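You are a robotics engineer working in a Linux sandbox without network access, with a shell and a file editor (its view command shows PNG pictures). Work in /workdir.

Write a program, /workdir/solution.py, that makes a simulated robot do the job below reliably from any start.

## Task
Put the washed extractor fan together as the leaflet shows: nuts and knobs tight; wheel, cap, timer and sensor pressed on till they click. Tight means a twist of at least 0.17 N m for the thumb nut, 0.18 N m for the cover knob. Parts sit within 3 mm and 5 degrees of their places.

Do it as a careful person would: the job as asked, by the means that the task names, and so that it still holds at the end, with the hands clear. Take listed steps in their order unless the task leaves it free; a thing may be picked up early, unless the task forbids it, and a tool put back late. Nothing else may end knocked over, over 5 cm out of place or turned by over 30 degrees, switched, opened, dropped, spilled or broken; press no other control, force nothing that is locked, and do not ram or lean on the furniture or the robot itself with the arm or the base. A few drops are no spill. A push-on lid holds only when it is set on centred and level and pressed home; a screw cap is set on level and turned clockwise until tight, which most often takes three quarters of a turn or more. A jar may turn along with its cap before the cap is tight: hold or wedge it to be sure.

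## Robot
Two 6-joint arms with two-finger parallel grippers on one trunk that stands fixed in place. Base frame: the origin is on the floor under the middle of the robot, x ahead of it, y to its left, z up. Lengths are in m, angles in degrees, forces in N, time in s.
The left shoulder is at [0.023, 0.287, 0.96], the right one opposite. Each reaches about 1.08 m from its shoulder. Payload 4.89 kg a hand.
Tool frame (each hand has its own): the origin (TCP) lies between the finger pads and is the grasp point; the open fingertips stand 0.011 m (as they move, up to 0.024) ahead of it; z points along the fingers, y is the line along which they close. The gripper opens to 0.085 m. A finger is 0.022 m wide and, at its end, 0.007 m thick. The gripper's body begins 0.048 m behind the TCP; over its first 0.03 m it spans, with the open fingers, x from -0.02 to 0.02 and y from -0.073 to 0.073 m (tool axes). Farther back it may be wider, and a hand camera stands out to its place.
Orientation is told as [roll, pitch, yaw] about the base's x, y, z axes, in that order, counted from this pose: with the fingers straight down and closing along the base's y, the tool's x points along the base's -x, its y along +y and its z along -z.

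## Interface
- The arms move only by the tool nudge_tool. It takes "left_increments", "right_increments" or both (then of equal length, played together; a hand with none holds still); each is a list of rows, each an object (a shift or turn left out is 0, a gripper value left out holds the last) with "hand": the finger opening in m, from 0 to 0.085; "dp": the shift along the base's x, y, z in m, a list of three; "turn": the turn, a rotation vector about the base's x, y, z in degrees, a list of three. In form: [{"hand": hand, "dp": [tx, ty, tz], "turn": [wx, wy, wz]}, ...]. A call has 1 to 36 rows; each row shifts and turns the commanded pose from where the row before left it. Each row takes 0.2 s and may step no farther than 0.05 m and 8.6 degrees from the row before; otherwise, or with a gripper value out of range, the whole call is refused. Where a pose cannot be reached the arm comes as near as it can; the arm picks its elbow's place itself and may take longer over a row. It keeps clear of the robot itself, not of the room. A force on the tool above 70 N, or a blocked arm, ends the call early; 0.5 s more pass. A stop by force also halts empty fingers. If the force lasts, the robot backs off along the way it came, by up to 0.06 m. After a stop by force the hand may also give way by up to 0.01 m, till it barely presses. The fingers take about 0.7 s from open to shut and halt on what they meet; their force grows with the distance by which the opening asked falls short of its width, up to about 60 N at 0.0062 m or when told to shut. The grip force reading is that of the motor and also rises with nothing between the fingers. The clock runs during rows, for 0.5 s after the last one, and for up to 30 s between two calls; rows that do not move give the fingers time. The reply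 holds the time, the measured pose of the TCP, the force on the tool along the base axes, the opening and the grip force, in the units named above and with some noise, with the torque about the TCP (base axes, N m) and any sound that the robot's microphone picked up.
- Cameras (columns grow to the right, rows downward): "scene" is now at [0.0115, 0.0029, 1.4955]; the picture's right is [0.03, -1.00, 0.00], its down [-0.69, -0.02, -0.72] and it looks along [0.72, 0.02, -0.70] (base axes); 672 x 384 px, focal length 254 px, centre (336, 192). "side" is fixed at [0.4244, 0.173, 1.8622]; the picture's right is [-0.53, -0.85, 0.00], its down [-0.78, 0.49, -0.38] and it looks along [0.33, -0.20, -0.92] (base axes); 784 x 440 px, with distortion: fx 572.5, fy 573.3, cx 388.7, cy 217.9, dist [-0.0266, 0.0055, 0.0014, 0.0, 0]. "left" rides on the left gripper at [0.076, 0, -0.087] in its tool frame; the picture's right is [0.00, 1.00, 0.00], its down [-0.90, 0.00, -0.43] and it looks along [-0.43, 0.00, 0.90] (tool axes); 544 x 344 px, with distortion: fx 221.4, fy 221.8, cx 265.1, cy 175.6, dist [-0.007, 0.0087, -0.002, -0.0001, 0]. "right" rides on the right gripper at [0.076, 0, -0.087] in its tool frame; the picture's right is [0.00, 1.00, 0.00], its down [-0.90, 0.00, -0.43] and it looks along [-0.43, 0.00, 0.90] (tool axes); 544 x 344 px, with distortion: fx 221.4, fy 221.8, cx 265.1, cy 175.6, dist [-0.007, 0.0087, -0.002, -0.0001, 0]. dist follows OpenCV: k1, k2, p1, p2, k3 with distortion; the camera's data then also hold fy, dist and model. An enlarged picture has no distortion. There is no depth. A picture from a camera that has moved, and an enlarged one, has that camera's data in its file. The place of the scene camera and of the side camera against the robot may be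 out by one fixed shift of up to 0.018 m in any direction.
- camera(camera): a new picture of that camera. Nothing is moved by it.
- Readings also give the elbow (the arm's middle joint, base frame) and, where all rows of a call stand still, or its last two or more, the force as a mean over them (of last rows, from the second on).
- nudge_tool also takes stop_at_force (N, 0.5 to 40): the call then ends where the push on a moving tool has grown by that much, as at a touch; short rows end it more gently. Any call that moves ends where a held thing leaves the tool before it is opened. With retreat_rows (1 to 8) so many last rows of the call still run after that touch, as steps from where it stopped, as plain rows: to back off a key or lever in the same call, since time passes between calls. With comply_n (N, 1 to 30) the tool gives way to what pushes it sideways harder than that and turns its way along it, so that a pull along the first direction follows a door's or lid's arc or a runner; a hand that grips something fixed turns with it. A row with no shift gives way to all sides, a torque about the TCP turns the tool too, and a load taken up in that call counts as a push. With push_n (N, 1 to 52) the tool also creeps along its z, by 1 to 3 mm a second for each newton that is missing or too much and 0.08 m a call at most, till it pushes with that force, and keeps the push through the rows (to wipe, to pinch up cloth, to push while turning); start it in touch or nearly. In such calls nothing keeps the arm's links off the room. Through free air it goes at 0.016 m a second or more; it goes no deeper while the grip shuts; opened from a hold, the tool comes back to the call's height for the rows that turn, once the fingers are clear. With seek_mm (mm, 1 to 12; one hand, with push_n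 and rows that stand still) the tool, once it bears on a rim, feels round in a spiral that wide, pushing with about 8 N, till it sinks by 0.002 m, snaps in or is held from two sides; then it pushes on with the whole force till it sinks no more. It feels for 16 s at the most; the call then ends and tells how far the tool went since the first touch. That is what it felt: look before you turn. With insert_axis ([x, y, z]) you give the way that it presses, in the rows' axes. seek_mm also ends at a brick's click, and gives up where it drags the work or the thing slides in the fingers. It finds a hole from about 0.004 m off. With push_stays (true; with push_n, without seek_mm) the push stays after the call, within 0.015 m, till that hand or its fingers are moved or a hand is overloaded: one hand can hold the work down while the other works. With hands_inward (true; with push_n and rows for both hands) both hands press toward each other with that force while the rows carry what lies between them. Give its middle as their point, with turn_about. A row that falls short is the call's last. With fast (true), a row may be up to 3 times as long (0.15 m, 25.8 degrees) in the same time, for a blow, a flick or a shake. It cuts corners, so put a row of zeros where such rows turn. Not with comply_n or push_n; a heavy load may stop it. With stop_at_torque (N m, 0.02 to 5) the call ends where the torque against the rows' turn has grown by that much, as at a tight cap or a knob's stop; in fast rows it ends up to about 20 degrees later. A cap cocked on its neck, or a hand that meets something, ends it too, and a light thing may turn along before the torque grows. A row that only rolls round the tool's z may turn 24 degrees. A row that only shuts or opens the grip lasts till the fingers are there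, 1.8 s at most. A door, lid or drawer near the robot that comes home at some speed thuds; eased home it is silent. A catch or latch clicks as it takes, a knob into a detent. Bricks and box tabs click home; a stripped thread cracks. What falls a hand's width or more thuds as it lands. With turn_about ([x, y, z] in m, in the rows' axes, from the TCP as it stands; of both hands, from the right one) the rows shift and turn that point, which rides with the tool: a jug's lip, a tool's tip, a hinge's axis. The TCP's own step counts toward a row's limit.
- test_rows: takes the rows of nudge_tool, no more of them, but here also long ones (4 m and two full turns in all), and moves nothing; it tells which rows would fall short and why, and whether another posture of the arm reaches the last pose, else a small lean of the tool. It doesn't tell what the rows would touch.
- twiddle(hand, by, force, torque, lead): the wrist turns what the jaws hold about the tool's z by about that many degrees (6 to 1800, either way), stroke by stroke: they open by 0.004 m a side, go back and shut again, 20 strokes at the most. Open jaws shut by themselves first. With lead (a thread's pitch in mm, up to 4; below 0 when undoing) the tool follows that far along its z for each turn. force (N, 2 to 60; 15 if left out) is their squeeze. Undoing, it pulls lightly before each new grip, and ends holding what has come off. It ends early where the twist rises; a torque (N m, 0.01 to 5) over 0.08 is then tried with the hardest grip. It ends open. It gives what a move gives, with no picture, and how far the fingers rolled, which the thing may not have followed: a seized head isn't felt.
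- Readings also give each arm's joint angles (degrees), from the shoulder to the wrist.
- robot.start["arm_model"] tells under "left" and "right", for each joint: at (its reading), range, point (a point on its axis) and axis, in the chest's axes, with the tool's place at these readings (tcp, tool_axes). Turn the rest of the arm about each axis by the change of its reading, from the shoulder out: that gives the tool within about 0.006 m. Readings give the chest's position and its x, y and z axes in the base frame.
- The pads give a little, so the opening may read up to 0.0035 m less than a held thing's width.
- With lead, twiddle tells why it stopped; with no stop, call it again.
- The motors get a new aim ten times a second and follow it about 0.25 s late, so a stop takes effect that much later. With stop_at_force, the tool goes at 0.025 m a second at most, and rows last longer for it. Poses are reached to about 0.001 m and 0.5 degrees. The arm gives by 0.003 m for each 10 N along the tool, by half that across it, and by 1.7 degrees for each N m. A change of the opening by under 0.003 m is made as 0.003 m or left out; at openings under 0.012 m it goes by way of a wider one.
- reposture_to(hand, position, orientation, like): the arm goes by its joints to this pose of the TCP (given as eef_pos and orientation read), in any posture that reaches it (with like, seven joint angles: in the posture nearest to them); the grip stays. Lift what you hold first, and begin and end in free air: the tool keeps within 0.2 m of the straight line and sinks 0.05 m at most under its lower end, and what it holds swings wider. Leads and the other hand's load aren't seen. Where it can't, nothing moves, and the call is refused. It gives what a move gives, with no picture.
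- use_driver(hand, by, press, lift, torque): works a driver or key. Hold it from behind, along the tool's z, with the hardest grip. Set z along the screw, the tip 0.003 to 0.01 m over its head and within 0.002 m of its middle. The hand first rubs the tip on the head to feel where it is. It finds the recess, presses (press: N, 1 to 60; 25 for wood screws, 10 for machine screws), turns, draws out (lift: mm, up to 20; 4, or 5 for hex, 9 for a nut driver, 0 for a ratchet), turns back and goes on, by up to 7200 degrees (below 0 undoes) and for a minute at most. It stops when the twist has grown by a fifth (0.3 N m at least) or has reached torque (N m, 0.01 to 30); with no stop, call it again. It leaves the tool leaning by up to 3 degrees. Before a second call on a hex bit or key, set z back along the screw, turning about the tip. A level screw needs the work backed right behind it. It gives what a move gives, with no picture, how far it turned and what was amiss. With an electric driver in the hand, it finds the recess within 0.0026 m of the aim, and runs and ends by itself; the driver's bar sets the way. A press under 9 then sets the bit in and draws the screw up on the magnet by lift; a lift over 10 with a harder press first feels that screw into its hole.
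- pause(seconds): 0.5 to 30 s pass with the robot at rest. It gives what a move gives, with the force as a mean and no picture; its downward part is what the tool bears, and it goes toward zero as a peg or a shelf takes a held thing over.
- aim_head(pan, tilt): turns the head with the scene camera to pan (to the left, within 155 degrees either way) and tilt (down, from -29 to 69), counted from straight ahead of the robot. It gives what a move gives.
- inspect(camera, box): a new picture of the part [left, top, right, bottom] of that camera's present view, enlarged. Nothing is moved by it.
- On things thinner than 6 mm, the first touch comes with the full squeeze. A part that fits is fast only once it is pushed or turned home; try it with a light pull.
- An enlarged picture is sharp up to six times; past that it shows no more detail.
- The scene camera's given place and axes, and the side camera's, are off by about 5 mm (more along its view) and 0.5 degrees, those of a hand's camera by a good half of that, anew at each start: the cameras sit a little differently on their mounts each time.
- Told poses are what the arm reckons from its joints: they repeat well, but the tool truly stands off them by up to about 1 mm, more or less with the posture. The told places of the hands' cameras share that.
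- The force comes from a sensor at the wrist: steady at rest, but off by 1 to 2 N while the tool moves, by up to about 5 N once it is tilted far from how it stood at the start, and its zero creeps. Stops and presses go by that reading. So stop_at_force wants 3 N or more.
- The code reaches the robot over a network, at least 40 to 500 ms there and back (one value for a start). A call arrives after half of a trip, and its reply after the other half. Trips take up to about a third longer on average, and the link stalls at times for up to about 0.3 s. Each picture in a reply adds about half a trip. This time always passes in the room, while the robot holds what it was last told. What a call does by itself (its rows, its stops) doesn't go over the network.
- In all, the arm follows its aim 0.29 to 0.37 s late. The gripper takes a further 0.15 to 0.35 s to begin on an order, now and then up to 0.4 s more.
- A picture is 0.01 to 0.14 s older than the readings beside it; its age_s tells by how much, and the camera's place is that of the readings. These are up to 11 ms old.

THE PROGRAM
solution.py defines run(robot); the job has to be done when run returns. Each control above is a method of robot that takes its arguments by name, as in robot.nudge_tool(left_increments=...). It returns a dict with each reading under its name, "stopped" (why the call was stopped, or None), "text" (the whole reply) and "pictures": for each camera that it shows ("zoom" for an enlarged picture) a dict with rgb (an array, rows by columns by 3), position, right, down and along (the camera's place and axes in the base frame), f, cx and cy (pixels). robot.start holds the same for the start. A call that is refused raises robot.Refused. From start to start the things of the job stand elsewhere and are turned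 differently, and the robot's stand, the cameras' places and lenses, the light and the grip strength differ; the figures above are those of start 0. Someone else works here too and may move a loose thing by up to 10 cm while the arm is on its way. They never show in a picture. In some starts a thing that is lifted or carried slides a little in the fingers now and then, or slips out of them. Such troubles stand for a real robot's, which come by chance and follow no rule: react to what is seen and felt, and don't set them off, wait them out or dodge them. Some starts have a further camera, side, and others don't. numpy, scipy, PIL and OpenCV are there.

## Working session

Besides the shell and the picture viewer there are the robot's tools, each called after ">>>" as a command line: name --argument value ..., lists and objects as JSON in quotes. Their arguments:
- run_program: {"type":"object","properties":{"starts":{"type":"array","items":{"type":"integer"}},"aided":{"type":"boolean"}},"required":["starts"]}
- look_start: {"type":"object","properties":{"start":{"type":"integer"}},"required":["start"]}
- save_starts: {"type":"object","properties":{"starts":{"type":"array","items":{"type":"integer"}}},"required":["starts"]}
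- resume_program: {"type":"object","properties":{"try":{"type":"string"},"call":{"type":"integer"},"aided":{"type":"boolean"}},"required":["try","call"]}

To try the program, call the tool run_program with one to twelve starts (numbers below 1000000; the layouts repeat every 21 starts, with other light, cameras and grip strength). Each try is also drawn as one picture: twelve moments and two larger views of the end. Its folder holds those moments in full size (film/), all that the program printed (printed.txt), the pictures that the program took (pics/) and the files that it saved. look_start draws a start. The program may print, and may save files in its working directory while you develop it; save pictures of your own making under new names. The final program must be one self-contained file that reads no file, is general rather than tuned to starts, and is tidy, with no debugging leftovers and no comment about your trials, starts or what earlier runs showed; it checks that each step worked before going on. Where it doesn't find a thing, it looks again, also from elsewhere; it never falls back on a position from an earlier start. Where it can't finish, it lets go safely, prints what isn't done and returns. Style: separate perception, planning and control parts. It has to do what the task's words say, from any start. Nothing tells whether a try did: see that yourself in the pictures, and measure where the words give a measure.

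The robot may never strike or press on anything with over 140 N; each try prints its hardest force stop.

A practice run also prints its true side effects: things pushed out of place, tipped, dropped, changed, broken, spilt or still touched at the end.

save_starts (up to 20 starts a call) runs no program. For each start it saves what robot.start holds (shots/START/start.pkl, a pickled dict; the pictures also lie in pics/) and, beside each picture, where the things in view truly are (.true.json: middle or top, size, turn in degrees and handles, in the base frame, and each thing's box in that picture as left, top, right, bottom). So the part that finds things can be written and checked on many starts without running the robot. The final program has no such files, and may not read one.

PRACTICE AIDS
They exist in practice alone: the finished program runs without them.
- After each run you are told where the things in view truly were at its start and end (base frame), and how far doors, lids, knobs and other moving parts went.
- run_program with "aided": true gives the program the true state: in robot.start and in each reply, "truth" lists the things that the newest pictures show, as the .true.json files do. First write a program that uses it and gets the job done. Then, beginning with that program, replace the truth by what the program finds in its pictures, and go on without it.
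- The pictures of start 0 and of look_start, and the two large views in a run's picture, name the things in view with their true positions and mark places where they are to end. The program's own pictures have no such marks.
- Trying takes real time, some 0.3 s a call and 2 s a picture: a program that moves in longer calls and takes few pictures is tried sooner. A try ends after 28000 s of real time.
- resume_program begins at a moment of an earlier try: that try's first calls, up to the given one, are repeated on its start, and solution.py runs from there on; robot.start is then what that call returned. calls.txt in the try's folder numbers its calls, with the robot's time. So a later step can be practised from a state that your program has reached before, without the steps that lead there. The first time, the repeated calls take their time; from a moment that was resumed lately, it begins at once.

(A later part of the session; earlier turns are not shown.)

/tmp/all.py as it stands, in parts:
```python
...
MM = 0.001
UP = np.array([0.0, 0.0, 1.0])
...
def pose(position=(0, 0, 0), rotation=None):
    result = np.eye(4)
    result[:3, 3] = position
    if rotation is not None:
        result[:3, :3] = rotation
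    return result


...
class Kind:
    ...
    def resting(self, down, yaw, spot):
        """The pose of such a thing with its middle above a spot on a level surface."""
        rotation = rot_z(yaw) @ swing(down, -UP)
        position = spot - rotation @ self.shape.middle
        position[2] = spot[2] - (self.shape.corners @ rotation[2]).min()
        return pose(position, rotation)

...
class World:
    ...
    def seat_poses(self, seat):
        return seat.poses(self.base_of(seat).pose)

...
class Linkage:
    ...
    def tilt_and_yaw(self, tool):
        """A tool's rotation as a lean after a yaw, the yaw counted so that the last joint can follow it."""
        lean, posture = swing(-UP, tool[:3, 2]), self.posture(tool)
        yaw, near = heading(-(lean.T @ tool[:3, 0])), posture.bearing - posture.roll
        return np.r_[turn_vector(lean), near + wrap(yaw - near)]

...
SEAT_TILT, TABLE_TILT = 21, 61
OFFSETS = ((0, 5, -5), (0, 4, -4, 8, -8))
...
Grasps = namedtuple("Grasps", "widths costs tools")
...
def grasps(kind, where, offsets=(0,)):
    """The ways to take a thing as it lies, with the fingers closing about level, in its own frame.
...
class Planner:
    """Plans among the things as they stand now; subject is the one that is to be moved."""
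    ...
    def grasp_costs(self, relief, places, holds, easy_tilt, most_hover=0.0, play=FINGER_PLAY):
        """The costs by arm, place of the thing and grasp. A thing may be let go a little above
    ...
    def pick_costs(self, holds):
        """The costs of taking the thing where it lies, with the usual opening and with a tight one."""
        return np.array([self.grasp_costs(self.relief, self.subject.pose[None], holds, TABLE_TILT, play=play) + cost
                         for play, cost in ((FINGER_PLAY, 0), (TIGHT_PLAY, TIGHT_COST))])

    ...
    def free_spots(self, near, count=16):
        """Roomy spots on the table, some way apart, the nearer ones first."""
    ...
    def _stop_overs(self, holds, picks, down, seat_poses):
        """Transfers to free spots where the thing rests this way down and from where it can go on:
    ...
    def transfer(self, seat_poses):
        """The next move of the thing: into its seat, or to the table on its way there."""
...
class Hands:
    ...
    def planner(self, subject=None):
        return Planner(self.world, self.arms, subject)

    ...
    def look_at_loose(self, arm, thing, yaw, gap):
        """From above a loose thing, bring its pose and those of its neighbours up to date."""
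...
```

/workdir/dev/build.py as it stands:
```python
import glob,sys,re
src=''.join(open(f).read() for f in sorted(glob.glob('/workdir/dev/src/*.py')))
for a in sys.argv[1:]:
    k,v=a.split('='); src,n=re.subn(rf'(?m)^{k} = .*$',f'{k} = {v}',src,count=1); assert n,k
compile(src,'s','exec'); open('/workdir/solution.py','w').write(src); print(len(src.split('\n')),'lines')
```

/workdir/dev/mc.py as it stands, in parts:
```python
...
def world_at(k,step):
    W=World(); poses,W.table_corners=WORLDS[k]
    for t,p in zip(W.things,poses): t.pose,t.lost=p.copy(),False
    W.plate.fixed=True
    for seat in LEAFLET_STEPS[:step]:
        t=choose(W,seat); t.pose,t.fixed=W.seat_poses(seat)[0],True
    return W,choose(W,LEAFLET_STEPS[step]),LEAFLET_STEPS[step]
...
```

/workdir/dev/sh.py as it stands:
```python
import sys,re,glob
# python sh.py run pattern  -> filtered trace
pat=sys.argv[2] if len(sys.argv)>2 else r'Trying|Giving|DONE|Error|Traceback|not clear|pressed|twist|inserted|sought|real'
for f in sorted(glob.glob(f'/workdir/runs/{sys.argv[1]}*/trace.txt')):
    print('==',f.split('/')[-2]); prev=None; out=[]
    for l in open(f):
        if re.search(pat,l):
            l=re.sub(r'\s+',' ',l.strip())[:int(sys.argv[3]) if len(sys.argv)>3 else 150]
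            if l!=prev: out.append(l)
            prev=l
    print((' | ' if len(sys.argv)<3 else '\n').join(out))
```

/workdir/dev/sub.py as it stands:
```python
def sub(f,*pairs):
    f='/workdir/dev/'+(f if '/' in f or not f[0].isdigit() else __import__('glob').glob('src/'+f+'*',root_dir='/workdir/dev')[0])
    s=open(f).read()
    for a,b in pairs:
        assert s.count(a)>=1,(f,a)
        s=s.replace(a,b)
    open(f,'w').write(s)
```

```bash
cd /workdir/dev; cat > e.py <<'EOF'
from mc import *
P=dv._print
W,th,seat=world_at(15,5)
sp=W.seat_poses(seat); kind=th.kind
tr=Planner(W,ARMS,th).transfer(sp); P(tr.cost,tr.goal,tr.arm.side); th.pose=tr.goal
pl=Planner(W,ARMS,th)
holds=grasps(kind,th.pose,OFFSETS[0]); picks=pl.pick_costs(holds).min(0)
for a in range(2):
  for h in np.flatnonzero(np.isfinite(picks[a,0])): P(a,h,holds.widths[h],round(picks[a,0,h],1),ARMS[a].linkage.tilt_and_yaw(th.pose@holds.tools[h]))
for t in pl._stop_overs(holds,picks,-UP,sp): P(t.cost, t.goal[:3,3] if t.goal is not None else None)
P(pl.free_spots((th.middle+sp[0,:3,3])/2))
EOF
python e.py | cut -c1-1500 | awk 'NR<8 || /0.018/ || NR>100' | head -90
```

```text
7.7525932750519715 [[-0.     0.259 -0.966  0.926]
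 [-0.    -0.966 -0.259 -0.266]
 [-1.     0.     0.     0.749]
 [ 0.     0.     0.     1.   ]] right
1 0 0.018000000000000002 0.5 [ 0.  0.  0. 15.]
1 1 0.018000000000000002 1.5 [ 0.  0.  0. 15.]
1 2 0.018000000000000002 1.5 [ 0.  0.  0. 15.]
1 3 0.018000000000000002 0.9 [-2.588  9.659  0.    15.   ]
1 4 0.018000000000000002 2.0 [-2.588  9.659  0.    15.   ]
1 5 0.018000000000000002 1.8 [-2.588  9.659  0.    15.   ]
1 6 0.018000000000000002 0.7 [ 2.588 -9.659  0.    15.   ]
1 7 0.018000000000000002 1.7 [ 2.588 -9.659  0.    15.   ]
1 8 0.018000000000000002 1.7 [ 2.588 -9.659  0.    15.   ]
1 12 0.018000000000000002 1.1 [  5.176 -19.319   0.     15.   ]
1 13 0.018000000000000002 2.1 [  5.176 -19.319   0.     15.   ]
1 14 0.018000000000000002 2.1 [  5.176 -19.319   0.     15.   ]
1 18 0.018000000000000002 1.5 [  7.765 -28.978   0.     15.   ]
1 19 0.018000000000000002 2.5 [  7.765 -28.978   0.     15.   ]
1 20 0.018000000000000002 2.5 [  7.765 -28.978   0.     15.   ]
1 24 0.018000000000000002 2.4 [ 11.647 -43.467   0.     15.   ]
1 25 0.018000000000000002 3.4 [ 11.647 -43.467   0.     15.   ]
1 26 0.018000000000000002 3.4 [ 11.647 -43.467   0.     15.   ]
1 66 0.018000000000000002 0.5 [ 0.  0.  0. 15.]
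1 67 0.018000000000000002 1.5 [ 0.  0.  0. 15.]
1 68 0.018000000000000002 1.5 [ 0.  0.  0. 15.]
1 69 0.018000000000000002 1.3 [-2.588  9.659  0.    15.   ]
1 70 0.018000000000000002 2.5 [-2.588  9.659  0.    15.   ]
1 71 0.018000000000000002 2.1 [-2.588  9.659  0.    15.   ]
1 72 0.018000000000000002 0.7 [ 2.588 -9.659  0.    15.   ]
1 73 0.018000000000000002 1.7 [ 2.588 -9.659  0.    15.   ]
1 74 0.018000000000000002 1.7 [ 2.588 -9.659  0.    15.   ]
1 78 0.018000000000000002 1.1 [  5.176 -19.319   0.     15.   ]
1 79 0.018000000000000002 2.1 [  5.176 -19.319   0.     15.   ]
1 80 0.018000000000000002 2.1 [  5.176 -19.319   0.     15.   ]
1 84 0.018000000000000002 1.5 [  7.765 -28.978   0.     15.   ]
1 85 0.018000000000000002 2.5 [  7.765 -28.978   0.     15.   ]
1 86 0.018000000000000002 2.5 [  7.765 -28.978   0.     15.   ]
1 90 0.018000000000000002 2.4 [ 11.647 -43.467   0.     15.   ]
1 91 0.018000000000000002 3.4 [ 11.647 -43.467   0.     15.   ]
1 92 0.018000000000000002 3.4 [ 11.647 -43.467   0.     15.   ]
```

```bash
cd /workdir/dev; python e.py | cut -c1-1500 | tail -22 | grep -v '^1 [0-9]* 0.0'
```

```text
inf None
inf None
inf None
inf None
inf None
inf None
inf None
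inf None
inf None
inf None
inf None
inf None
inf None
[array([ 0.93, -0.34,  0.74]), array([ 0.88, -0.39,  0.74]), array([ 0.97, -0.4 ,  0.74]), array([ 0.75, -0.36,  0.74]), array([ 0.92, -0.45,  0.74]), array([ 0.75, -0.28,  0.74]), array([ 0.91, -0.27,  0.74]), array([0.91, 0.08, 0.74]), array([ 0.99, -0.47,  0.74]), array([0.84, 0.06, 0.74]), array([ 0.86, -0.49,  0.74]), array([0.97, 0.12, 0.74]), array([ 0.71, -0.14,  0.74]), array([ 0.71, -0.07,  0.74]), array([0.76, 0.16, 0.74]), array([0.99, 0.42, 0.74])]
```

```bash
cd /workdir/dev; cat > e1.py <<'EOF'
from sub import sub
sub('55',
('''def hover(tools, gap, floor):''','''def usable(holds, costs):
    """The grasps that can be taken at all, with their costs, which are told by arm, place and grasp."""
    able = np.isfinite(costs).any((0, 1))
    return Grasps(*(part[able] for part in holds)), costs[..., able]


def hover(tools, gap, floor):'''),
('''        kind = self.subject.kind
        usable = np.isfinite(picks).any((0, 1))
        holds, picks = Grasps(*(part[usable] for part in holds)), picks[..., usable]
        onward = grasps(kind, kind.resting(down, 0, np.zeros(3)))
        seating = self.grasp_costs(self.others, seat_poses, onward, SEAT_TILT)
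        for spot in''','''        kind, upright = self.subject.kind, down[2] < -0.5
        holds, picks = usable(holds, picks)
        onward = grasps(kind, kind.resting(down, 0, np.zeros(3)), OFFSETS[0] if upright else (0,))
        if upright:
            onward, seating = usable(onward, self.grasp_costs(self.others, seat_poses, onward, SEAT_TILT))
        for spot in'''),
('''last = seating if down[2] < -0.5 else''','''last = seating if upright else'''),
('''on.min((0, 2))[:, None]''','''on.min((0, 2), initial=np.inf)[:, None]'''))
EOF
python e1.py; time python mc.py base 170 172 v
```

```text
170 15 sensor [ 0.894 -0.25 ] [ 0.029 -0.15 ] -0  r0/0:7.8 r45/45:11.2 r10/10:4.0
171 15 timer [ 0.836 -0.296] [-0.029 -0.197] -0  r45/45:7.7 r0/0:0.7
base 2 fails 0 10s
real	0m10.666s
user	0m13.392s
sys	0m0.507s
```

```bash
cd /workdir/dev; cat > e1.py <<'EOF'
from sub import sub
sub('70',
('''    world, looked = hands.world, None
    for _ in range(6):
        plan = hands.planner(thing).transfer(world.seat_poses(seat))
''','''    world = hands.world
    for attempt in range(5):
        plan = hands.planner(thing).transfer(world.seat_poses(seat))
'''),
('''        if arm is not looked:
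            hands.look_at_loose(arm, thing, arm.linkage.tilt_and_yaw(grasp)[3], gap)
            looked = arm
            continue
''','''        if not attempt:
            hands.look_at_loose(arm, thing, arm.linkage.tilt_and_yaw(grasp)[3], gap)
            continue
'''),
('''[:3, 3]) < 0.004 and''','''[:3, 3]) < 2.5 * MM and'''))
EOF
python e1.py; python build.py ATTEMPTS=6; cat src/35_finding.py | sed -n 1,150p; (python mc.py fall 0 200 > /tmp/fall.txt 2>&1 &) ; (python mc.py move 0 240 > /tmp/move.txt 2>&1 &)
```

```text
2165 lines


# ======================================================================================
# Perception: finding things by their paint and outline
# ======================================================================================

# log(red / green) and log(blue / green), counted from the table's green
PAINTS = {"table": (0, 0), "grey": (0.13, 0.19), "brown": (0.26, 0.02), "amber": (0.33, -0.62),
          "red": (0.8, 0.1), "blue": (-0.3, 0.5), "green": (-0.45, -0.16)}
DARK = -0.2

Guess = namedtuple("Guess", "score pose shown")


def outline_mask(size, polygons):
    mask = np.zeros((size[1], size[0]), np.uint8)
    for polygon in polygons:
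        corners = cv2.convexHull(np.clip(polygon * 8, -1e6, 1e6).round().astype(np.int32))
        cv2.fillConvexPoly(mask, corners, 1, cv2.LINE_8, 3)
    return mask


def grown(mask, by):
    return cv2.dilate(mask, cv2.getStructuringElement(cv2.MORPH_ELLIPSE, (2 * by + 1, 2 * by + 1)))


def large_patches(mask):
    """A mask without its rim, and without the patches that are small beside its largest."""
    _, labels, stats, _ = cv2.connectedComponentsWithStats(cv2.erode(mask.astype(np.uint8), np.ones((7, 7))))
    areas = np.r_[0, stats[1:, cv2.CC_STAT_AREA]]
    return (areas > 0.1 * areas.max())[labels]


def log_colours(picture):
    log = np.log(cv2.GaussianBlur(picture.rgb.astype(np.float32), (0, 0), 0.8) + 8)
    return np.dstack([log[..., 0] - log[..., 1], log[..., 2] - log[..., 1], log.mean(2)])


def table_colour(picture):
    """The log colour of the table in a picture, or None where too little of it shows."""
    colours = log_colours(picture).reshape(-1, 3)
    green = colours[np.abs(colours[:, 0] + colours[:, 1] + 0.42) < 0.17]
    return np.median(green, 0) if len(green) > 0.08 * len(colours) else None


class PaintMap:
    """The paint of each pixel of a picture, and which pixels known things account for."""

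    def __init__(self, picture):
        self.picture = picture
        colours = log_colours(picture) - picture.eye.table
        nearest = np.argmin([np.hypot(colours[..., 0] - r, colours[..., 1] - b) for r, b in PAINTS.values()], 0)
        self.paints = {name: nearest == index for index, name in enumerate(PAINTS)}
        self.paints["dark"] = self.paints["grey"] & (colours[..., 2] < DARK)
        self.paints["grey"] &= ~self.paints["dark"]
        self.table_top = np.argwhere(large_patches(self.paints["table"]))[:, ::-1]
        beyond = grown(outline_mask(picture.size, [self.table_top] if len(self.table_top) else []), 3) == 0
        self.covered = beyond & self.painted(("grey", "brown"))
        self.cover(picture.gripper.hulls, picture.tool, ("grey", "dark", "brown"))

    def painted(self, paints):
        return np.any([self.paints[name] for name in paints], 0)

    def cover(self, hulls, where, paints, margin=0.004):
        picture = self.picture
        in_camera = inverse(picture.camera) @ where
        hulls = [apply(in_camera, hull) for hull in hulls]
        mask = outline_mask(picture.size, [picture.project(hull) for hull in hulls if hull[:, 2].max() > 0.02])
        distance = max(np.linalg.norm(in_camera[:3, 3]), 0.1)
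        self.covered |= grown(mask, 1 + int(margin * picture.f / distance)).astype(bool) & self.painted(paints)

    def layers(self, kind):
        """Per pixel: has the kind's paint, tells against an outline there, and can be judged
        inside an outline and outside it."""
        painted = self.painted(kind.paints)
        against = np.where(painted, 1, 0.5 * ~self.paints["table"]) * ~self.covered
        return np.dstack([painted & ~self.covered, against, ~self.covered, ~(painted & self.covered)]).astype(np.float32)


def patch_middles(paint_maps, kind, centre, span, levels, most):
    """The likeliest middles of a kind's paint and size that is not accounted for, within span of a
    point. Each lies on the one of these levels on which the pictures agree best."""
    cell = max(min(kind.shape.radius / 6, span / 20), 0.002)
    half, size = int(span / cell) + 1, int(kind.shape.radius / cell) | 1
    owns = [paint_map.layers(kind)[..., 0] for paint_map in paint_maps]
    views = [(paint_map.picture, np.dstack([own, np.ones_like(own)])) for paint_map, own in zip(paint_maps, owns)]
    merits = []
    for level in levels:
        own, count = cv2.split(sum(picture.flattened(layers, (*centre[:2], level), half, cell) for picture, layers in views))
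        own = own / np.maximum(count, min(len(views), 2))
        merits.append(cv2.GaussianBlur(own, (0, 0), size / 3) - 0.7 * cv2.GaussianBlur(own, (0, 0), size))
    merit, level = np.max(merits, 0), np.asarray(levels)[np.argmax(merits, 0)]
    rows, columns = np.nonzero((merit == cv2.dilate(merit, np.ones((size, size)))) & (merit > 0.12))
    order = np.argsort(-merit[rows, columns])[:most]
    return np.c_[centre[:2] + (np.c_[columns, rows] - half) * cell, level[rows, columns]][order]


class Search:
    """Slides the outlines of one kind of thing over a picture, flattened onto a level plane."""

    BAND = 4

    def __init__(self, paint_map, kind, floor):
        self.paint_map, self.picture, self.kind, self.floor = paint_map, paint_map.picture, kind, floor
        self.eye = self.picture.camera[:3, 3]
        self.level = floor + min(kind.shape.middle[2] - kind.shape.corners[:, 2].min(), 0.03)
        self.cell = max(kind.shape.radius / 30, 0.7 * MM)
        self.layers = paint_map.layers(kind)

    def cast(self, points):
        """Where points show on the plane."""
        drop = np.maximum(self.eye[2] - points[:, 2:], 0.25 * (self.eye[2] - self.level))
        return self.eye[:2] + (points[:, :2] - self.eye[:2]) * (self.eye[2] - self.level) / drop

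    def slide(self, where, span):
        """The best shift of a pose, by up to span, and how well its outline then matches."""
        middle = apply(where, self.kind.shape.middle)
        polygons = [(self.cast(apply(where, hull)) - middle[:2]) / self.cell for hull in self.kind.shape.hulls]
        corners = np.vstack(polygons)
        centre = np.round((corners.min(0) + corners.max(0)) / 2)
        half, play = int(np.abs(corners - centre).max()) + self.BAND + 2, int(span / self.cell)
        inside = outline_mask((2 * half + 1,) * 2, [polygon - centre + half for polygon in polygons])
        band = grown(inside, self.BAND + 1) - grown(inside, 1)
        spot = np.r_[middle[:2] + centre * self.cell, self.level]
        own, against, seen, beside = cv2.split(self.picture.flattened(self.layers, spot, half + play, self.cell))

        def share(layer, mask):
            return cv2.matchTemplate(layer, (mask / mask.sum()).astype(np.float32), cv2.TM_CCORR)

        shown = share(seen, inside)
        filled = share(own, inside) / np.maximum(shown, self.kind.shows)
        scores = filled * (1 - (share(against, band) + 0.02) / (share(beside, band) + 0.02))
        _, score, _, at = cv2.minMaxLoc(scores)
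        return Guess(score, shifted(where, np.r_[(np.array(at) - play) * self.cell, 0]), shown[play, play])

    def poses_at(self, spot):
        """The poses that match best near a spot, one for each way that the thing may lie."""
        kind, guesses = self.kind, []
        for down in kind.lies:
            tries = [self.slide(kind.resting(down, yaw, np.r_[spot[:2], self.floor]), 0.6 * kind.shape.radius)
                     for yaw in kind.yaws(down, 15)]
            scores = np.array([guess.score for guess in tries])
            peaks = (scores >= np.roll(scores, 1)) & (scores >= np.roll(scores, -1)) & (scores > 0.75 * scores.max())
            guesses += [self.slide(guess.pose, 0.2 * kind.shape.radius) for guess, peak in zip(tries, peaks) if peak]
        return sorted(guesses, key=lambda guess: -guess.score)

    def find(self, centre, span):
        """For each likely patch within span of a point its poses, the best one first."""
        spots = patch_middles([self.paint_map], self.kind, centre, span, [self.level], 4)
        return list(filter(None, map(self.poses_at, spots)))
```

>>> run_program --starts '[15,17,7,3,4,13,36,38,28,24,25,34]' --aided true

```text
start 15: the program ran to its end; ended at 1295 s after 482 calls; force stops 0; side effects: none; picture: runs/028_start15/film.png
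truly, at the start (base frame, m): fan motor middle [0.737, -0.53, 0.784], turned -92.0 degrees; filter cassette middle [0.787, -0.458, 0.765], turned -42.0 degrees; fan cover middle [0.867, 0.264, 0.798], turned 107.0 degrees; thumb nut middle [0.721, -0.227, 0.746], turned -54.0 degrees; thumb nut middle [0.748, -0.113, 0.746], turned 69.0 degrees; blower wheel middle [0.939, -0.435, 0.756], turned 7.0 degrees; shaft cap middle [0.858, -0.495, 0.746], turned 123.0 degrees; timer module middle [0.836, -0.3, 0.753], turned 2.0 degrees; humidity sensor middle [0.893, -0.254, 0.749], turned 92.0 degrees; cover knob middle [0.763, 0.098, 0.75], turned 119.0 degrees; cover knob middle [0.718, 0.23, 0.75], turned -36.0 degrees
truly, at the end (base frame, m): fan motor middle [0.865, -0.084, 0.808], turned -90.0 degrees; filter cassette middle [0.827, -0.152, 0.789], turned 90.0 degrees; fan cover middle [0.866, -0.102, 0.822], turned 90.0 degrees; thumb nut middle [0.823, -0.084, 0.803], turned -60.0 degrees; thumb nut middle [0.907, -0.084, 0.803], turned 44.0 degrees; blower wheel middle [0.865, -0.084, 0.829], turned 35.0 degrees; shaft cap middle [0.865, -0.084, 0.851], turned 153.0 degrees; timer module middle [0.915, -0.16, 0.781], turned -90.0 degrees; humidity sensor middle [0.917, -0.022, 0.781], turned -124.0 degrees; cover knob middle [0.865, -0.008, 0.873], turned 106.0 degrees; cover knob middle [0.865, -0.192, 0.873], turned -95.0 degrees
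Trying again: something slipped from the left hand
real 1273 cpu 82

start 17: the program ran to its end; ended at 1491 s after 506 calls; force stops 0; side effects: none; picture: runs/028_start17/film.png
truly, at the start (base frame, m): fan motor middle [0.933, 0.017, 0.784], turned 86.0 degrees; filter cassette middle [0.599, -0.233, 0.765], turned 38.0 degrees; fan cover middle [0.774, 0.297, 0.798], turned 94.0 degrees; thumb nut middle [0.871, -0.285, 0.746], turned -156.0 degrees; thumb nut middle [0.884, -0.204, 0.746], turned 140.0 degrees; blower wheel middle [0.738, -0.21, 0.756], turned -25.0 degrees; shaft cap middle [0.669, -0.006, 0.746], turned 151.0 degrees; timer module middle [0.691, -0.442, 0.753], turned 111.0 degrees; humidity sensor middle [0.799, -0.33, 0.749], turned 12.0 degrees; cover knob middle [0.638, 0.306, 0.75], turned -139.0 degrees; cover knob middle [0.607, 0.156, 0.75], turned -50.0 degrees
truly, at the end (base frame, m): fan motor middle [0.765, 0.015, 0.808], turned 91.0 degrees; filter cassette middle [0.727, -0.052, 0.789], turned 90.0 degrees; fan cover middle [0.765, 0.0, 0.822], turned 90.0 degrees; thumb nut middle [0.723, 0.016, 0.803], turned -176.0 degrees; thumb nut middle [0.807, 0.016, 0.803], turned 133.0 degrees; blower wheel middle [0.765, 0.015, 0.829], turned -9.0 degrees; shaft cap middle [0.765, 0.015, 0.851], turned 167.0 degrees; timer module middle [0.815, -0.06, 0.781], turned -90.0 degrees; humidity sensor middle [0.817, 0.078, 0.781], turned -135.0 degrees; cover knob middle [0.765, 0.092, 0.873], turned -168.0 degrees; cover knob middle [0.765, -0.092, 0.873], turned -91.0 degrees
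Trying again: the cover is not where it was
Trying again: the knob is not where it was
real 1344 cpu 92

start 7: the program ran to its end; ended at 1276 s after 443 calls; force stops 0; side effects: none; picture: runs/028_start7/film.png
truly, at the start (base frame, m): fan motor middle [0.733, -0.49, 0.784], turned 0.0 degrees; filter cassette middle [0.597, -0.376, 0.765], turned -21.0 degrees; fan cover middle [0.849, 0.216, 0.798], turned -177.0 degrees; thumb nut middle [0.642, -0.205, 0.746], turned -6.0 degrees; thumb nut middle [0.667, -0.262, 0.746], turned -96.0 degrees; blower wheel middle [0.726, -0.359, 0.756], turned -100.0 degrees; shaft cap middle [0.607, -0.146, 0.746], turned -14.0 degrees; timer module middle [0.816, -0.248, 0.753], turned -94.0 degrees; humidity sensor middle [0.883, -0.193, 0.749], turned 97.0 degrees; cover knob middle [0.643, 0.281, 0.75], turned -119.0 degrees; cover knob middle [0.754, 0.087, 0.75], turned 8.0 degrees
truly, at the end (base frame, m): fan motor middle [0.765, -0.035, 0.808], turned 90.0 degrees; filter cassette middle [0.727, -0.102, 0.789], turned 89.0 degrees; fan cover middle [0.765, -0.049, 0.822], turned 90.0 degrees; thumb nut middle [0.807, -0.034, 0.803], turned -20.0 degrees; thumb nut middle [0.723, -0.034, 0.803], turned -124.0 degrees; blower wheel middle [0.765, -0.035, 0.829], turned -86.0 degrees; shaft cap middle [0.765, -0.035, 0.851], turned -61.0 degrees; timer module middle [0.815, -0.11, 0.781], turned -89.0 degrees; humidity sensor middle [0.817, 0.028, 0.781], turned -59.0 degrees; cover knob middle [0.765, -0.142, 0.873], turned -170.0 degrees; cover knob middle [0.765, 0.042, 0.873], turned 79.0 degrees
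real 1103 cpu 63

start 3: the program ran to its end; ended at 1574 s after 548 calls; force stops 0; side effects: none; picture: runs/028_start3/film.png
truly, at the start (base frame, m): fan motor middle [0.939, -0.2, 0.784], turned 68.0 degrees; filter cassette middle [0.745, -0.253, 0.765], turned -126.0 degrees; fan cover middle [0.779, 0.287, 0.798], turned 134.0 degrees; thumb nut middle [0.93, -0.395, 0.746], turned -75.0 degrees; thumb nut middle [0.629, -0.279, 0.746], turned -5.0 degrees; blower wheel middle [0.931, -0.052, 0.756], turned 155.0 degrees; shaft cap middle [0.652, -0.497, 0.746], turned 90.0 degrees; timer module middle [0.74, -0.326, 0.753], turned 161.0 degrees; humidity sensor middle [0.658, -0.084, 0.749], turned 0.0 degrees; cover knob middle [0.624, -0.035, 0.75], turned 137.0 degrees; cover knob middle [0.603, 0.306, 0.75], turned -24.0 degrees
truly, at the end (base frame, m): fan motor middle [0.765, -0.034, 0.808], turned 90.0 degrees; filter cassette middle [0.728, -0.101, 0.789], turned -90.0 degrees; fan cover middle [0.766, -0.05, 0.822], turned 90.0 degrees; thumb nut middle [0.723, -0.034, 0.803], turned -101.0 degrees; thumb nut middle [0.807, -0.034, 0.803], turned -17.0 degrees; blower wheel middle [0.765, -0.034, 0.829], turned 143.0 degrees; shaft cap middle [0.765, -0.034, 0.851], turned 120.0 degrees; timer module middle [0.815, -0.11, 0.781], turned 90.0 degrees; humidity sensor middle [0.817, 0.028, 0.781], turned 164.0 degrees; cover knob middle [0.765, 0.042, 0.873], turned 134.0 degrees; cover knob middle [0.765, -0.142, 0.873], turned -89.0 degrees
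Trying again: something slipped from the right hand
real 1393 cpu 106

start 4: the program ran to its end; ended at 950 s after 307 calls; force stops 0; side effects: none; picture: runs/028_start4/film.png
truly, at the start (base frame, m): fan motor middle [0.735, -0.402, 0.784], turned 133.0 degrees; filter cassette middle [0.827, -0.109, 0.765], turned -42.0 degrees; fan cover middle [0.909, 0.293, 0.798], turned 167.0 degrees; thumb nut middle [0.894, -0.33, 0.746], turned -148.0 degrees; thumb nut middle [0.718, -0.287, 0.746], turned 129.0 degrees; blower wheel middle [0.924, -0.215, 0.756], turned 143.0 degrees; shaft cap middle [0.739, -0.103, 0.746], turned 120.0 degrees; timer module middle [0.676, 0.063, 0.753], turned 50.0 degrees; humidity sensor middle [1.012, -0.064, 0.749], turned -67.0 degrees; cover knob middle [0.695, 0.297, 0.75], turned 101.0 degrees; cover knob middle [0.689, 0.236, 0.75], turned -39.0 degrees
truly, at the end (base frame, m): fan motor middle [0.814, 0.066, 0.808], turned 89.0 degrees; filter cassette middle [0.827, -0.109, 0.765], turned -42.0 degrees; fan cover middle [0.909, 0.293, 0.798], turned 167.0 degrees; thumb nut middle [0.773, 0.066, 0.803], turned -141.0 degrees; thumb nut middle [0.857, 0.066, 0.803], turned 149.0 degrees; blower wheel middle [0.814, 0.066, 0.829], turned 172.0 degrees; shaft cap middle [0.814, 0.066, 0.851], turned -136.0 degrees; timer module middle [0.676, 0.063, 0.753], turned 50.0 degrees; humidity sensor middle [0.804, 0.007, 0.787], turned -141.0 degrees; cover knob middle [0.695, 0.297, 0.75], turned 101.0 degrees; cover knob middle [0.689, 0.236, 0.75], turned -39.0 degrees
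Trying again: the motor is not where it was
Trying again: something slipped from the left hand
Trying again: there is no room for the fingers round the sensor
Trying again: there is no room for the fingers round the sensor
Trying again: there is no room for the fingers round the sensor
Trying again: there is no room for the fingers round the sensor
Giving up: there is no room for the fingers round the sensor. Not fitted: sensor, timer, filter, cover, knob, knob.
real 851 cpu 60

start 13: the program did not end by itself; ended at 1075 s after 359 calls; force stops 0; side effects: none; picture: runs/028_start13/film.png
truly, at the start (base frame, m): fan motor middle [0.95, -0.077, 0.784], turned 159.0 degrees; filter cassette middle [0.658, -0.094, 0.765], turned 59.0 degrees; fan cover middle [0.819, 0.425, 0.798], turned 163.0 degrees; thumb nut middle [0.605, -0.024, 0.746], turned 23.0 degrees; thumb nut middle [0.708, -0.321, 0.746], turned 165.0 degrees; blower wheel middle [0.899, -0.317, 0.756], turned -128.0 degrees; shaft cap middle [0.73, -0.169, 0.746], turned -108.0 degrees; timer module middle [0.899, 0.141, 0.753], turned -169.0 degrees; humidity sensor middle [0.876, -0.165, 0.749], turned -82.0 degrees; cover knob middle [0.728, 0.258, 0.75], turned 180.0 degrees; cover knob middle [0.633, 0.108, 0.75], turned -52.0 degrees
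truly, at the end (base frame, m): fan motor middle [0.765, 0.116, 0.808], turned 91.0 degrees; filter cassette middle [0.658, -0.094, 0.765], turned 59.0 degrees; fan cover middle [0.819, 0.425, 0.798], turned 163.0 degrees; thumb nut middle [0.807, 0.116, 0.803], turned 14.0 degrees; thumb nut middle [0.723, 0.116, 0.803], turned 167.0 degrees; blower wheel middle [0.765, 0.116, 0.829], turned -97.0 degrees; shaft cap middle [0.765, 0.116, 0.851], turned -2.0 degrees; timer module middle [0.899, 0.141, 0.753], turned -169.0 degrees; humidity sensor middle [0.677, -0.2, 0.757], turned 72.0 degrees; cover knob middle [0.728, 0.258, 0.75], turned 180.0 degrees; cover knob middle [0.633, 0.108, 0.75], turned -52.0 degrees
Trying again: something slipped from the left hand
Trying again: something slipped from the right hand

start 36: the program ran to its end; ended at 1225 s after 452 calls; force stops 0; side effects: none; picture: runs/028_start36/film.png
truly, at the start (base frame, m): fan motor middle [0.737, -0.53, 0.784], turned -92.0 degrees; filter cassette middle [0.787, -0.458, 0.765], turned -42.0 degrees; fan cover middle [0.867, 0.264, 0.798], turned 107.0 degrees; thumb nut middle [0.721, -0.227, 0.746], turned -54.0 degrees; thumb nut middle [0.748, -0.113, 0.746], turned 69.0 degrees; blower wheel middle [0.939, -0.435, 0.756], turned 7.0 degrees; shaft cap middle [0.858, -0.495, 0.746], turned 123.0 degrees; timer module middle [0.836, -0.3, 0.753], turned 2.0 degrees; humidity sensor middle [0.893, -0.254, 0.749], turned 92.0 degrees; cover knob middle [0.763, 0.098, 0.75], turned 119.0 degrees; cover knob middle [0.718, 0.23, 0.75], turned -36.0 degrees
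truly, at the end (base frame, m): fan motor middle [0.865, -0.083, 0.808], turned -90.0 degrees; filter cassette middle [0.827, -0.152, 0.789], turned 90.0 degrees; fan cover middle [0.865, -0.098, 0.822], turned 89.0 degrees; thumb nut middle [0.823, -0.084, 0.803], turned -67.0 degrees; thumb nut middle [0.907, -0.084, 0.803], turned 41.0 degrees; blower wheel middle [0.865, -0.083, 0.829], turned 36.0 degrees; shaft cap middle [0.865, -0.083, 0.851], turned -162.0 degrees; timer module middle [0.915, -0.16, 0.781], turned -90.0 degrees; humidity sensor middle [0.917, -0.022, 0.781], turned -145.0 degrees; cover knob middle [0.865, -0.008, 0.873], turned 104.0 degrees; cover knob middle [0.865, -0.192, 0.873], turned -94.0 degrees
real 1232 cpu 71

start 38: the program ran to its end; ended at 779 s after 226 calls; force stops 0; side effects: none; picture: runs/028_start38/film.png
truly, at the start (base frame, m): fan motor middle [0.933, 0.017, 0.784], turned 86.0 degrees; filter cassette middle [0.599, -0.233, 0.765], turned 38.0 degrees; fan cover middle [0.774, 0.297, 0.798], turned 94.0 degrees; thumb nut middle [0.871, -0.285, 0.746], turned -156.0 degrees; thumb nut middle [0.884, -0.204, 0.746], turned 140.0 degrees; blower wheel middle [0.738, -0.21, 0.756], turned -25.0 degrees; shaft cap middle [0.669, -0.006, 0.746], turned 151.0 degrees; timer module middle [0.691, -0.442, 0.753], turned 111.0 degrees; humidity sensor middle [0.799, -0.33, 0.749], turned 12.0 degrees; cover knob middle [0.638, 0.306, 0.75], turned -139.0 degrees; cover knob middle [0.607, 0.156, 0.75], turned -50.0 degrees
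truly, at the end (base frame, m): fan motor middle [0.765, 0.016, 0.808], turned 90.0 degrees; filter cassette middle [0.599, -0.233, 0.765], turned 38.0 degrees; fan cover middle [0.774, 0.297, 0.798], turned 94.0 degrees; thumb nut middle [0.723, 0.016, 0.803], turned -163.0 degrees; thumb nut middle [0.807, 0.016, 0.803], turned 138.0 degrees; blower wheel middle [0.765, 0.016, 0.829], turned -9.0 degrees; shaft cap middle [0.669, -0.006, 0.746], turned 151.0 degrees; timer module middle [0.691, -0.442, 0.753], turned 111.0 degrees; humidity sensor middle [0.799, -0.33, 0.749], turned 12.0 degrees; cover knob middle [0.638, 0.306, 0.75], turned -139.0 degrees; cover knob middle [0.607, 0.156, 0.75], turned -50.0 degrees
Trying again: the motor is not where it was
Trying again: there is no room for the fingers round the cap
Trying again: there is no room for the fingers round the cap
Trying again: there is no room for the fingers round the cap
Trying again: there is no room for the fingers round the cap
Trying again: there is no room for the fingers round the cap
Giving up: there is no room for the fingers round the cap. Not fitted: cap, sensor, timer, filter, cover, knob, knob.
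real 752 cpu 54

start 28: the program ran to its end; ended at 1357 s after 470 calls; force stops 0; side effects: none; picture: runs/028_start28/film.png
truly, at the start (base frame, m): fan motor middle [0.733, -0.49, 0.784], turned 0.0 degrees; filter cassette middle [0.597, -0.376, 0.765], turned -21.0 degrees; fan cover middle [0.849, 0.216, 0.798], turned -177.0 degrees; thumb nut middle [0.642, -0.205, 0.746], turned -6.0 degrees; thumb nut middle [0.667, -0.262, 0.746], turned -96.0 degrees; blower wheel middle [0.726, -0.359, 0.756], turned -100.0 degrees; shaft cap middle [0.607, -0.146, 0.746], turned -14.0 degrees; timer module middle [0.816, -0.248, 0.753], turned -94.0 degrees; humidity sensor middle [0.883, -0.193, 0.749], turned 97.0 degrees; cover knob middle [0.643, 0.281, 0.75], turned -119.0 degrees; cover knob middle [0.754, 0.087, 0.75], turned 8.0 degrees
truly, at the end (base frame, m): fan motor middle [0.765, -0.034, 0.808], turned 90.0 degrees; filter cassette middle [0.728, -0.102, 0.789], turned 90.0 degrees; fan cover middle [0.765, -0.049, 0.822], turned 90.0 degrees; thumb nut middle [0.807, -0.034, 0.803], turned -15.0 degrees; thumb nut middle [0.723, -0.034, 0.803], turned -131.0 degrees; blower wheel middle [0.765, -0.034, 0.829], turned -85.0 degrees; shaft cap middle [0.765, -0.034, 0.851], turned -14.0 degrees; timer module middle [0.815, -0.11, 0.781], turned -90.0 degrees; humidity sensor middle [0.817, 0.028, 0.781], turned -60.0 degrees; cover knob middle [0.765, -0.142, 0.873], turned 178.0 degrees; cover knob middle [0.765, 0.042, 0.873], turned 76.0 degrees
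Trying again: the thumb nut is not where it was
Trying again: something slipped from the right hand
real 1197 cpu 73

start 24: the program ran to its end; ended at 1290 s after 470 calls; force stops 0; side effects: none; picture: runs/028_start24/film.png
truly, at the start (base frame, m): fan motor middle [0.939, -0.2, 0.784], turned 68.0 degrees; filter cassette middle [0.745, -0.253, 0.765], turned -126.0 degrees; fan cover middle [0.779, 0.287, 0.798], turned 134.0 degrees; thumb nut middle [0.93, -0.395, 0.746], turned -75.0 degrees; thumb nut middle [0.629, -0.279, 0.746], turned -5.0 degrees; blower wheel middle [0.931, -0.052, 0.756], turned 155.0 degrees; shaft cap middle [0.652, -0.497, 0.746], turned 90.0 degrees; timer module middle [0.74, -0.326, 0.753], turned 161.0 degrees; humidity sensor middle [0.658, -0.084, 0.749], turned 0.0 degrees; cover knob middle [0.624, -0.035, 0.75], turned 137.0 degrees; cover knob middle [0.603, 0.306, 0.75], turned -24.0 degrees
truly, at the end (base frame, m): fan motor middle [0.764, -0.035, 0.808], turned 90.0 degrees; filter cassette middle [0.727, -0.102, 0.789], turned -90.0 degrees; fan cover middle [0.766, -0.05, 0.822], turned 90.0 degrees; thumb nut middle [0.723, -0.034, 0.803], turned -102.0 degrees; thumb nut middle [0.807, -0.034, 0.803], turned -13.0 degrees; blower wheel middle [0.764, -0.035, 0.829], turned 124.0 degrees; shaft cap middle [0.764, -0.035, 0.851], turned -136.0 degrees; timer module middle [0.815, -0.11, 0.781], turned -90.0 degrees; humidity sensor middle [0.817, 0.028, 0.781], turned 141.0 degrees; cover knob middle [0.765, 0.042, 0.873], turned 127.0 degrees; cover knob middle [0.765, -0.142, 0.873], turned -62.0 degrees
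Trying again: the knob is not where it was
real 1176 cpu 68

start 25: the program ran to its end; ended at 1247 s after 421 calls; force stops 0; side effects: none; picture: runs/028_start25/film.png
truly, at the start (base frame, m): fan motor middle [0.735, -0.402, 0.784], turned 133.0 degrees; filter cassette middle [0.827, -0.109, 0.765], turned -42.0 degrees; fan cover middle [0.909, 0.293, 0.798], turned 167.0 degrees; thumb nut middle [0.894, -0.33, 0.746], turned -148.0 degrees; thumb nut middle [0.718, -0.287, 0.746], turned 129.0 degrees; blower wheel middle [0.924, -0.215, 0.756], turned 143.0 degrees; shaft cap middle [0.739, -0.103, 0.746], turned 120.0 degrees; timer module middle [0.676, 0.063, 0.753], turned 50.0 degrees; humidity sensor middle [1.012, -0.064, 0.749], turned -67.0 degrees; cover knob middle [0.695, 0.297, 0.75], turned 101.0 degrees; cover knob middle [0.689, 0.236, 0.75], turned -39.0 degrees
truly, at the end (base frame, m): fan motor middle [0.815, 0.066, 0.808], turned 90.0 degrees; filter cassette middle [0.794, -0.102, 0.747], turned -156.0 degrees; fan cover middle [0.909, 0.293, 0.798], turned 167.0 degrees; thumb nut middle [0.773, 0.066, 0.803], turned -143.0 degrees; thumb nut middle [0.857, 0.066, 0.803], turned 149.0 degrees; blower wheel middle [0.815, 0.066, 0.829], turned 174.0 degrees; shaft cap middle [0.815, 0.066, 0.851], turned 136.0 degrees; timer module middle [0.865, -0.01, 0.781], turned -90.0 degrees; humidity sensor middle [0.867, 0.128, 0.781], turned -91.0 degrees; cover knob middle [0.695, 0.297, 0.75], turned 101.0 degrees; cover knob middle [0.689, 0.236, 0.75], turned -39.0 degrees
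Trying again: something slipped from the right hand
Trying again: the fingers met something on their way to the sensor
Trying again: something slipped from the right hand
Trying again: there is no room for the fingers round the filter
Trying again: there is no room for the fingers round the filter
Trying again: there is no room for the fingers round the filter
Trying again: there is no room for the fingers round the filter
Giving up: there is no room for the fingers round the filter. Not fitted: filter, cover, knob, knob.
real 1156 cpu 109

start 34: the program ran to its end; ended at 1361 s after 480 calls; force stops 0; side effects: none; picture: runs/028_start34/film.png
truly, at the start (base frame, m): fan motor middle [0.95, -0.077, 0.784], turned 159.0 degrees; filter cassette middle [0.658, -0.094, 0.765], turned 59.0 degrees; fan cover middle [0.819, 0.425, 0.798], turned 163.0 degrees; thumb nut middle [0.605, -0.024, 0.746], turned 23.0 degrees; thumb nut middle [0.708, -0.321, 0.746], turned 165.0 degrees; blower wheel middle [0.899, -0.317, 0.756], turned -128.0 degrees; shaft cap middle [0.73, -0.169, 0.746], turned -108.0 degrees; timer module middle [0.899, 0.141, 0.753], turned -169.0 degrees; humidity sensor middle [0.876, -0.165, 0.749], turned -82.0 degrees; cover knob middle [0.728, 0.258, 0.75], turned 180.0 degrees; cover knob middle [0.633, 0.108, 0.75], turned -52.0 degrees
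truly, at the end (base frame, m): fan motor middle [0.765, 0.116, 0.808], turned 90.0 degrees; filter cassette middle [0.727, 0.049, 0.789], turned 90.0 degrees; fan cover middle [0.765, 0.1, 0.822], turned 90.0 degrees; thumb nut middle [0.807, 0.116, 0.803], turned 16.0 degrees; thumb nut middle [0.723, 0.116, 0.803], turned -176.0 degrees; blower wheel middle [0.765, 0.116, 0.829], turned -98.0 degrees; shaft cap middle [0.765, 0.116, 0.851], turned -2.0 degrees; timer module middle [0.815, 0.04, 0.781], turned -90.0 degrees; humidity sensor middle [0.817, 0.178, 0.781], turned -106.0 degrees; cover knob middle [0.765, 0.192, 0.873], turned -125.0 degrees; cover knob middle [0.765, 0.008, 0.873], turned -97.0 degrees
Trying again: the thumb nut is not where it was
real 1193 cpu 68
```

```bash
cd /workdir/dev; ls ../runs/028_start13; cat ../runs/028_start13/printed.txt; tail -12 ../runs/028_start13/calls.txt | cut -c1-260; cat /tmp/fall.txt /tmp/move.txt
```

```text
calls.txt
film
film.png
pics
printed.txt
solution.py
Trying again: something slipped from the left hand
Trying again: something slipped from the right hand
348 1043.8 s camera
349 1048.8 s nudge_tool
350 1048.9 s camera
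351 1054.1 s nudge_tool
352 1054.2 s camera
353 1063.5 s nudge_tool
354 1064.8 s nudge_tool
355 1064.9 s inspect
356 1069.9 s nudge_tool
357 1070.0 s inspect
358 1075.2 s nudge_tool
359 1075.3 s inspect
9 9 cap [ 0.661 -0.072] [-0.103 -0.123] -0  FAIL there is no ro
95 15 cap [ 0.97  -0.113] [ 0.105 -0.014] 1  FAIL there is no ro
104 4 filter [ 0.794 -0.091] [-0.021 -0.141] -0  FAIL there is no ro
153 13 filter [ 0.634 -0.035] [-0.132 -0.134] -0  FAIL there is no ro
fall 200 fails 4 1149s
25 5 sensor [ 1.025 -0.081] [ 0.21  -0.031] -0  FAIL there is no ro
136 16 knob [0.999 0.   ] [0.234 0.05 ] -1  FAIL there is no ro
204 4 cover [0.972 0.298] [0.157 0.249] -1  FAIL there is no ro
233 13 thumb nut [0.661 0.043] [-0.105 -0.056] -1  FAIL there is no ro
move 240 fails 4 654s
```

```bash
cd /workdir/dev; for s in 4 38 25; do echo == $s; python sh.py 028_start$s 'plan|Trying|examine|suspects|slipped|left the|found|Giving' 200 | tail -22; done
```

```text
== 4
[50] found sensor [ 1.012 -0.0636 0.749 ] 0.45
[51] plan wheel right cost 1.10 gap 32.00 grasp [0. 0. 0. 0.01] to [0.8141 0.0659 0.813 ] [ 0. 0. 0. 28.9] True
[54] plan cap left cost 0.50 gap 28.00 grasp [ 0. 0. 0. -30.] to [0.8141 0.0659 0.845 ] [ 0. 0. 0. -16.1] True
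[56] plan cap left cost 0.10 gap 28.00 grasp [ 0. 0. 0. -120.] to [0.8141 0.0659 0.845 ] [ 0. 0. 0. -16.1] True
[59] plan sensor right cost 10.09 gap 44.00 grasp [ 10.68 -28.03 0. 20.86] to [ 0.8756 -0.1736 0.749 ] [ 7.76 -28.98 0. 15. ] False
[61] plan sensor right cost 10.08 gap 44.00 grasp [ 11.82 -27.57 0. 23.2 ] to [ 0.8756 -0.1736 0.749 ] [ 7.76 -28.98 0. 15. ] False
[63] plan sensor right cost 7.85 gap 28.00 grasp [ 43.47 11.65 0. -75. ] to [ 0.72 -0.15 0.74] [ 11.65 -43.47 0. 15. ] False
[65] plan sensor right cost 7.85 gap 28.00 grasp [ 43.32 12.18 0. -74.3 ] to [ 0.72 -0.15 0.74] [ 11.65 -43.47 0. 15. ] False
[67] plan sensor left cost 0.52 gap 28.00 grasp [ 0. 0. 0. -30.] to [0.8668 0.1279 0.764 ] [ 0. 0. 0. 30.11] True
[69] plan sensor left cost 0.52 gap 28.00 grasp [ 0. 0. 0. -30.] to [0.8668 0.1279 0.764 ] [ 0. 0. 0. 30.11] True
[70] left 900.20 23 [0.8493 0.0938 0.9155] [-0.2 -0.1 22.5] F [0.6 0.1 0.9] T 0.00 gap 0.00 heard: thud stopped in row 15: the held thing left the tool
Trying again: something slipped from the left hand
[73] found cover [0.9081 0.2925 0.7983] 0.62
[73] found timer [0.6759 0.0623 0.753 ] 0.52
[73] suspects sensor [[0.806, 0.0, 0.785]]
[76] suspects sensor [[0.806, 0.004, 0.788], [0.792, 0.034, 0.755]]
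[76] examine sensor [0.8061 0.0036 0.7877] down [ 0.9999 0.0021 -0.0104] low 38.57 support 0.69 share 0.59 evidence 253.33
[76] examine sensor [0.8036 0.0046 0.7889] down [0.9712 0.0252 0.2368] low 36.81 support 0.55 share 0.60 evidence 133.16
[76] examine sensor [0.8054 0.0045 0.7876] down [ 0.5182 0.0039 -0.8553] low 29.05 support 0.56 share 0.55 evidence 128.90
[76] examine sensor [0.8058 0.0049 0.7836] down [-0.1481 -0.0661 -0.9868] low 25.58 support 0.56 share 0.53 evidence 126.41
Trying again: there is no room for the fingers round the sensor
Giving up: there is no room for the fingers round the sensor. Not fitted: sensor, timer, filter, cover, knob, knob.
== 38
[11] found cap [ 0.6727 -0.0071 0.746 ] 0.50
[11] found thumb nut [ 0.8726 -0.282 0.7465] 0.52
[11] found thumb nut [ 0.8859 -0.2032 0.7465] 0.50
[11] found sensor [ 0.7983 -0.3333 0.749 ] 0.50
[11] found filter [ 0.5972 -0.2272 0.765 ] 0.43
[11] found motor [0.9375 0.0209 0.784 ] 0.52
[11] found knob [0.611 0.1545 0.75 ] 0.53
[11] found knob [0.6399 0.315 0.75 ] 0.51
[23] plan motor left cost 2.54 gap 26.00 grasp [ -3.32 -9.43 0. -19.37] to [0.7644 0.016 0.764 ] [ -2.57 -9.66 0. -14.89] True
[25] plan motor left cost 2.41 gap 26.00 grasp [ -3.31 -9.43 0. -19.35] to [0.7644 0.016 0.764 ] [ -2.57 -9.66 0. -14.89] True
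Trying again: the motor is not where it was
[29] found motor [ 0.9859 -0.0501 0.784 ] 0.53
[29] plan motor right cost 4.43 gap 26.00 grasp [ 9.96 -17.34 0. 29.88] to [0.7644 0.016 0.764 ] [ 10.03 -17.3 0. 30.11] True
[31] plan motor right cost 4.41 gap 26.00 grasp [ 9.9 -17.38 0. 29.66] to [0.7644 0.016 0.764 ] [ 10.03 -17.3 0. 30.11] True
[34] plan thumb nut right cost 0.50 gap 34.00 grasp [ 0. 0. 0. 14.92] to [0.8064 0.0161 0.7965] [ 0. 0. 0. 15.11] True
[36] plan thumb nut right cost 0.50 gap 34.00 grasp [0. 0. 0. 5.36] to [0.8064 0.0161 0.7965] [ 0. 0. 0. 15.11] True
[41] plan thumb nut right cost 0.50 gap 34.00 grasp [0. 0. 0. 0.36] to [0.7224 0.0159 0.7965] [ 0. 0. 0. 30.11] True
[43] plan thumb nut right cost 0.50 gap 34.00 grasp [0. 0. 0. 9.42] to [0.7224 0.0159 0.7965] [ 0. 0. 0. 30.11] True
[49] plan wheel right cost 0.82 gap 32.00 grasp [0. 0. 0. 0.] to [0.765 0.0159 0.813 ] [ 0. 0. 0. 15.33] True
[51] plan wheel right cost 0.82 gap 32.00 grasp [0. 0. 0. 0.] to [0.765 0.0159 0.813 ] [ 0. 0. 0. 15.33] True
Trying again: there is no room for the fingers round the cap
Giving up: there is no room for the fingers round the cap. Not fitted: cap, sensor, timer, filter, cover, knob, knob.
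== 25
[89] examine sensor [ 0.7195 -0.1501 0.7578] down [-0.0011 0.0037 -1. ] low 0.79 support 0.83 share 0.59 evidence 367.79
[89] examine sensor [ 0.7195 -0.1501 0.758 ] down [-0.001 0.0044 -1. ] low 0.92 support 0.83 share 0.59 evidence 364.56
[89] examine sensor [ 0.7195 -0.1501 0.758 ] down [-0.0024 0.0045 -1. ] low 0.96 support 0.82 share 0.59 evidence 362.18
[89] examine sensor [ 0.7195 -0.1502 0.7484] down [-0.0095 0.0017 1. ] low -8.64 support 0.66 share 0.60 evidence 226.95
[89] plan sensor left cost 0.53 gap 28.00 grasp [ -0.04 0.04 0. -45.07] to [0.8666 0.1276 0.764 ] [-0.11 0.19 0. 30.06] True
[91] plan sensor left cost 0.53 gap 28.00 grasp [ -0.03 0.04 0. -45.07] to [0.8666 0.1276 0.764 ] [-0.11 0.19 0. 30.06] True
[94] plan timer right cost 10.45 gap 46.00 grasp [ 18.72 23.44 0. 141.39] to [ 0.71 -0.16 0.74] [ 51.96 30. 0. -60. ] False
[96] plan timer right cost 11.94 gap 46.00 grasp [ 19.16 23.09 0. 140.31] to [ 0.71 -0.16 0.74] [ 51.96 30. 0. -60. ] False
[98] plan timer right cost 0.83 gap 36.00 grasp [ 0. 0. 0. 30.] to [ 0.8648 -0.0104 0.764 ] [ 0. 0. 0. 90.06] True
[100] plan timer right cost 0.84 gap 36.00 grasp [ 0. 0. 0. 30.31] to [ 0.8648 -0.0104 0.764 ] [ 0. 0. 0. 90.06] True
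[103] plan filter right cost 0.59 gap 70.00 grasp [ 0. 0. 0. -40.25] to [ 0.7767 -0.0025 0.764 ] [ 0. 0. 0. 90.06] True
[105] plan filter right cost 0.60 gap 70.00 grasp [ 0. 0. 0. -42.1] to [ 0.7767 -0.0025 0.764 ] [ 0. 0. 0. 90.06] True
[106] right 1176.10 35 [ 0.8216 -0.0974 0.9488] [ -0.1 -0.1 -28.5] F [-0.3 0.8 -0.2] T -0.02 gap 44.10 heard: thud stopped in row 11: the held thing left the tool
Trying again: something slipped from the right hand
[109] suspects filter [[0.79, -0.099, 0.745], [0.599, -0.119, 0.745], [0.407, -0.231, 0.865], [0.347, -0.245, 0.835], [0.665, -0.192, 0.825], [0.599, -0.04, 0.755]]
[112] suspects filter [[0.793, -0.102, 0.753]]
[112] examine filter [ 0.7936 -0.1023 0.7473] down [-0.9998 -0.0006 -0.0214] low -0.22 support 0.75 share 0.70 evidence 323.50
[112] examine filter [ 0.7934 -0.1019 0.7474] down [-0.9997 0.0017 -0.0252] low -0.29 support 0.70 share 0.69 evidence 278.45
[112] examine filter [ 0.7934 -0.1019 0.7562] down [-0.7741 0.0062 -0.633 ] low -5.22 support 0.45 share 0.71 evidence 47.64
[112] examine filter [ 0.7932 -0.1022 0.7553] down [-0.7581 0.0366 -0.6511] low -7.37 support 0.41 share 0.73 evidence 8.41
Trying again: there is no room for the fingers round the filter
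Giving up: there is no room for the fingers round the filter. Not fitted: filter, cover, knob, knob.
```

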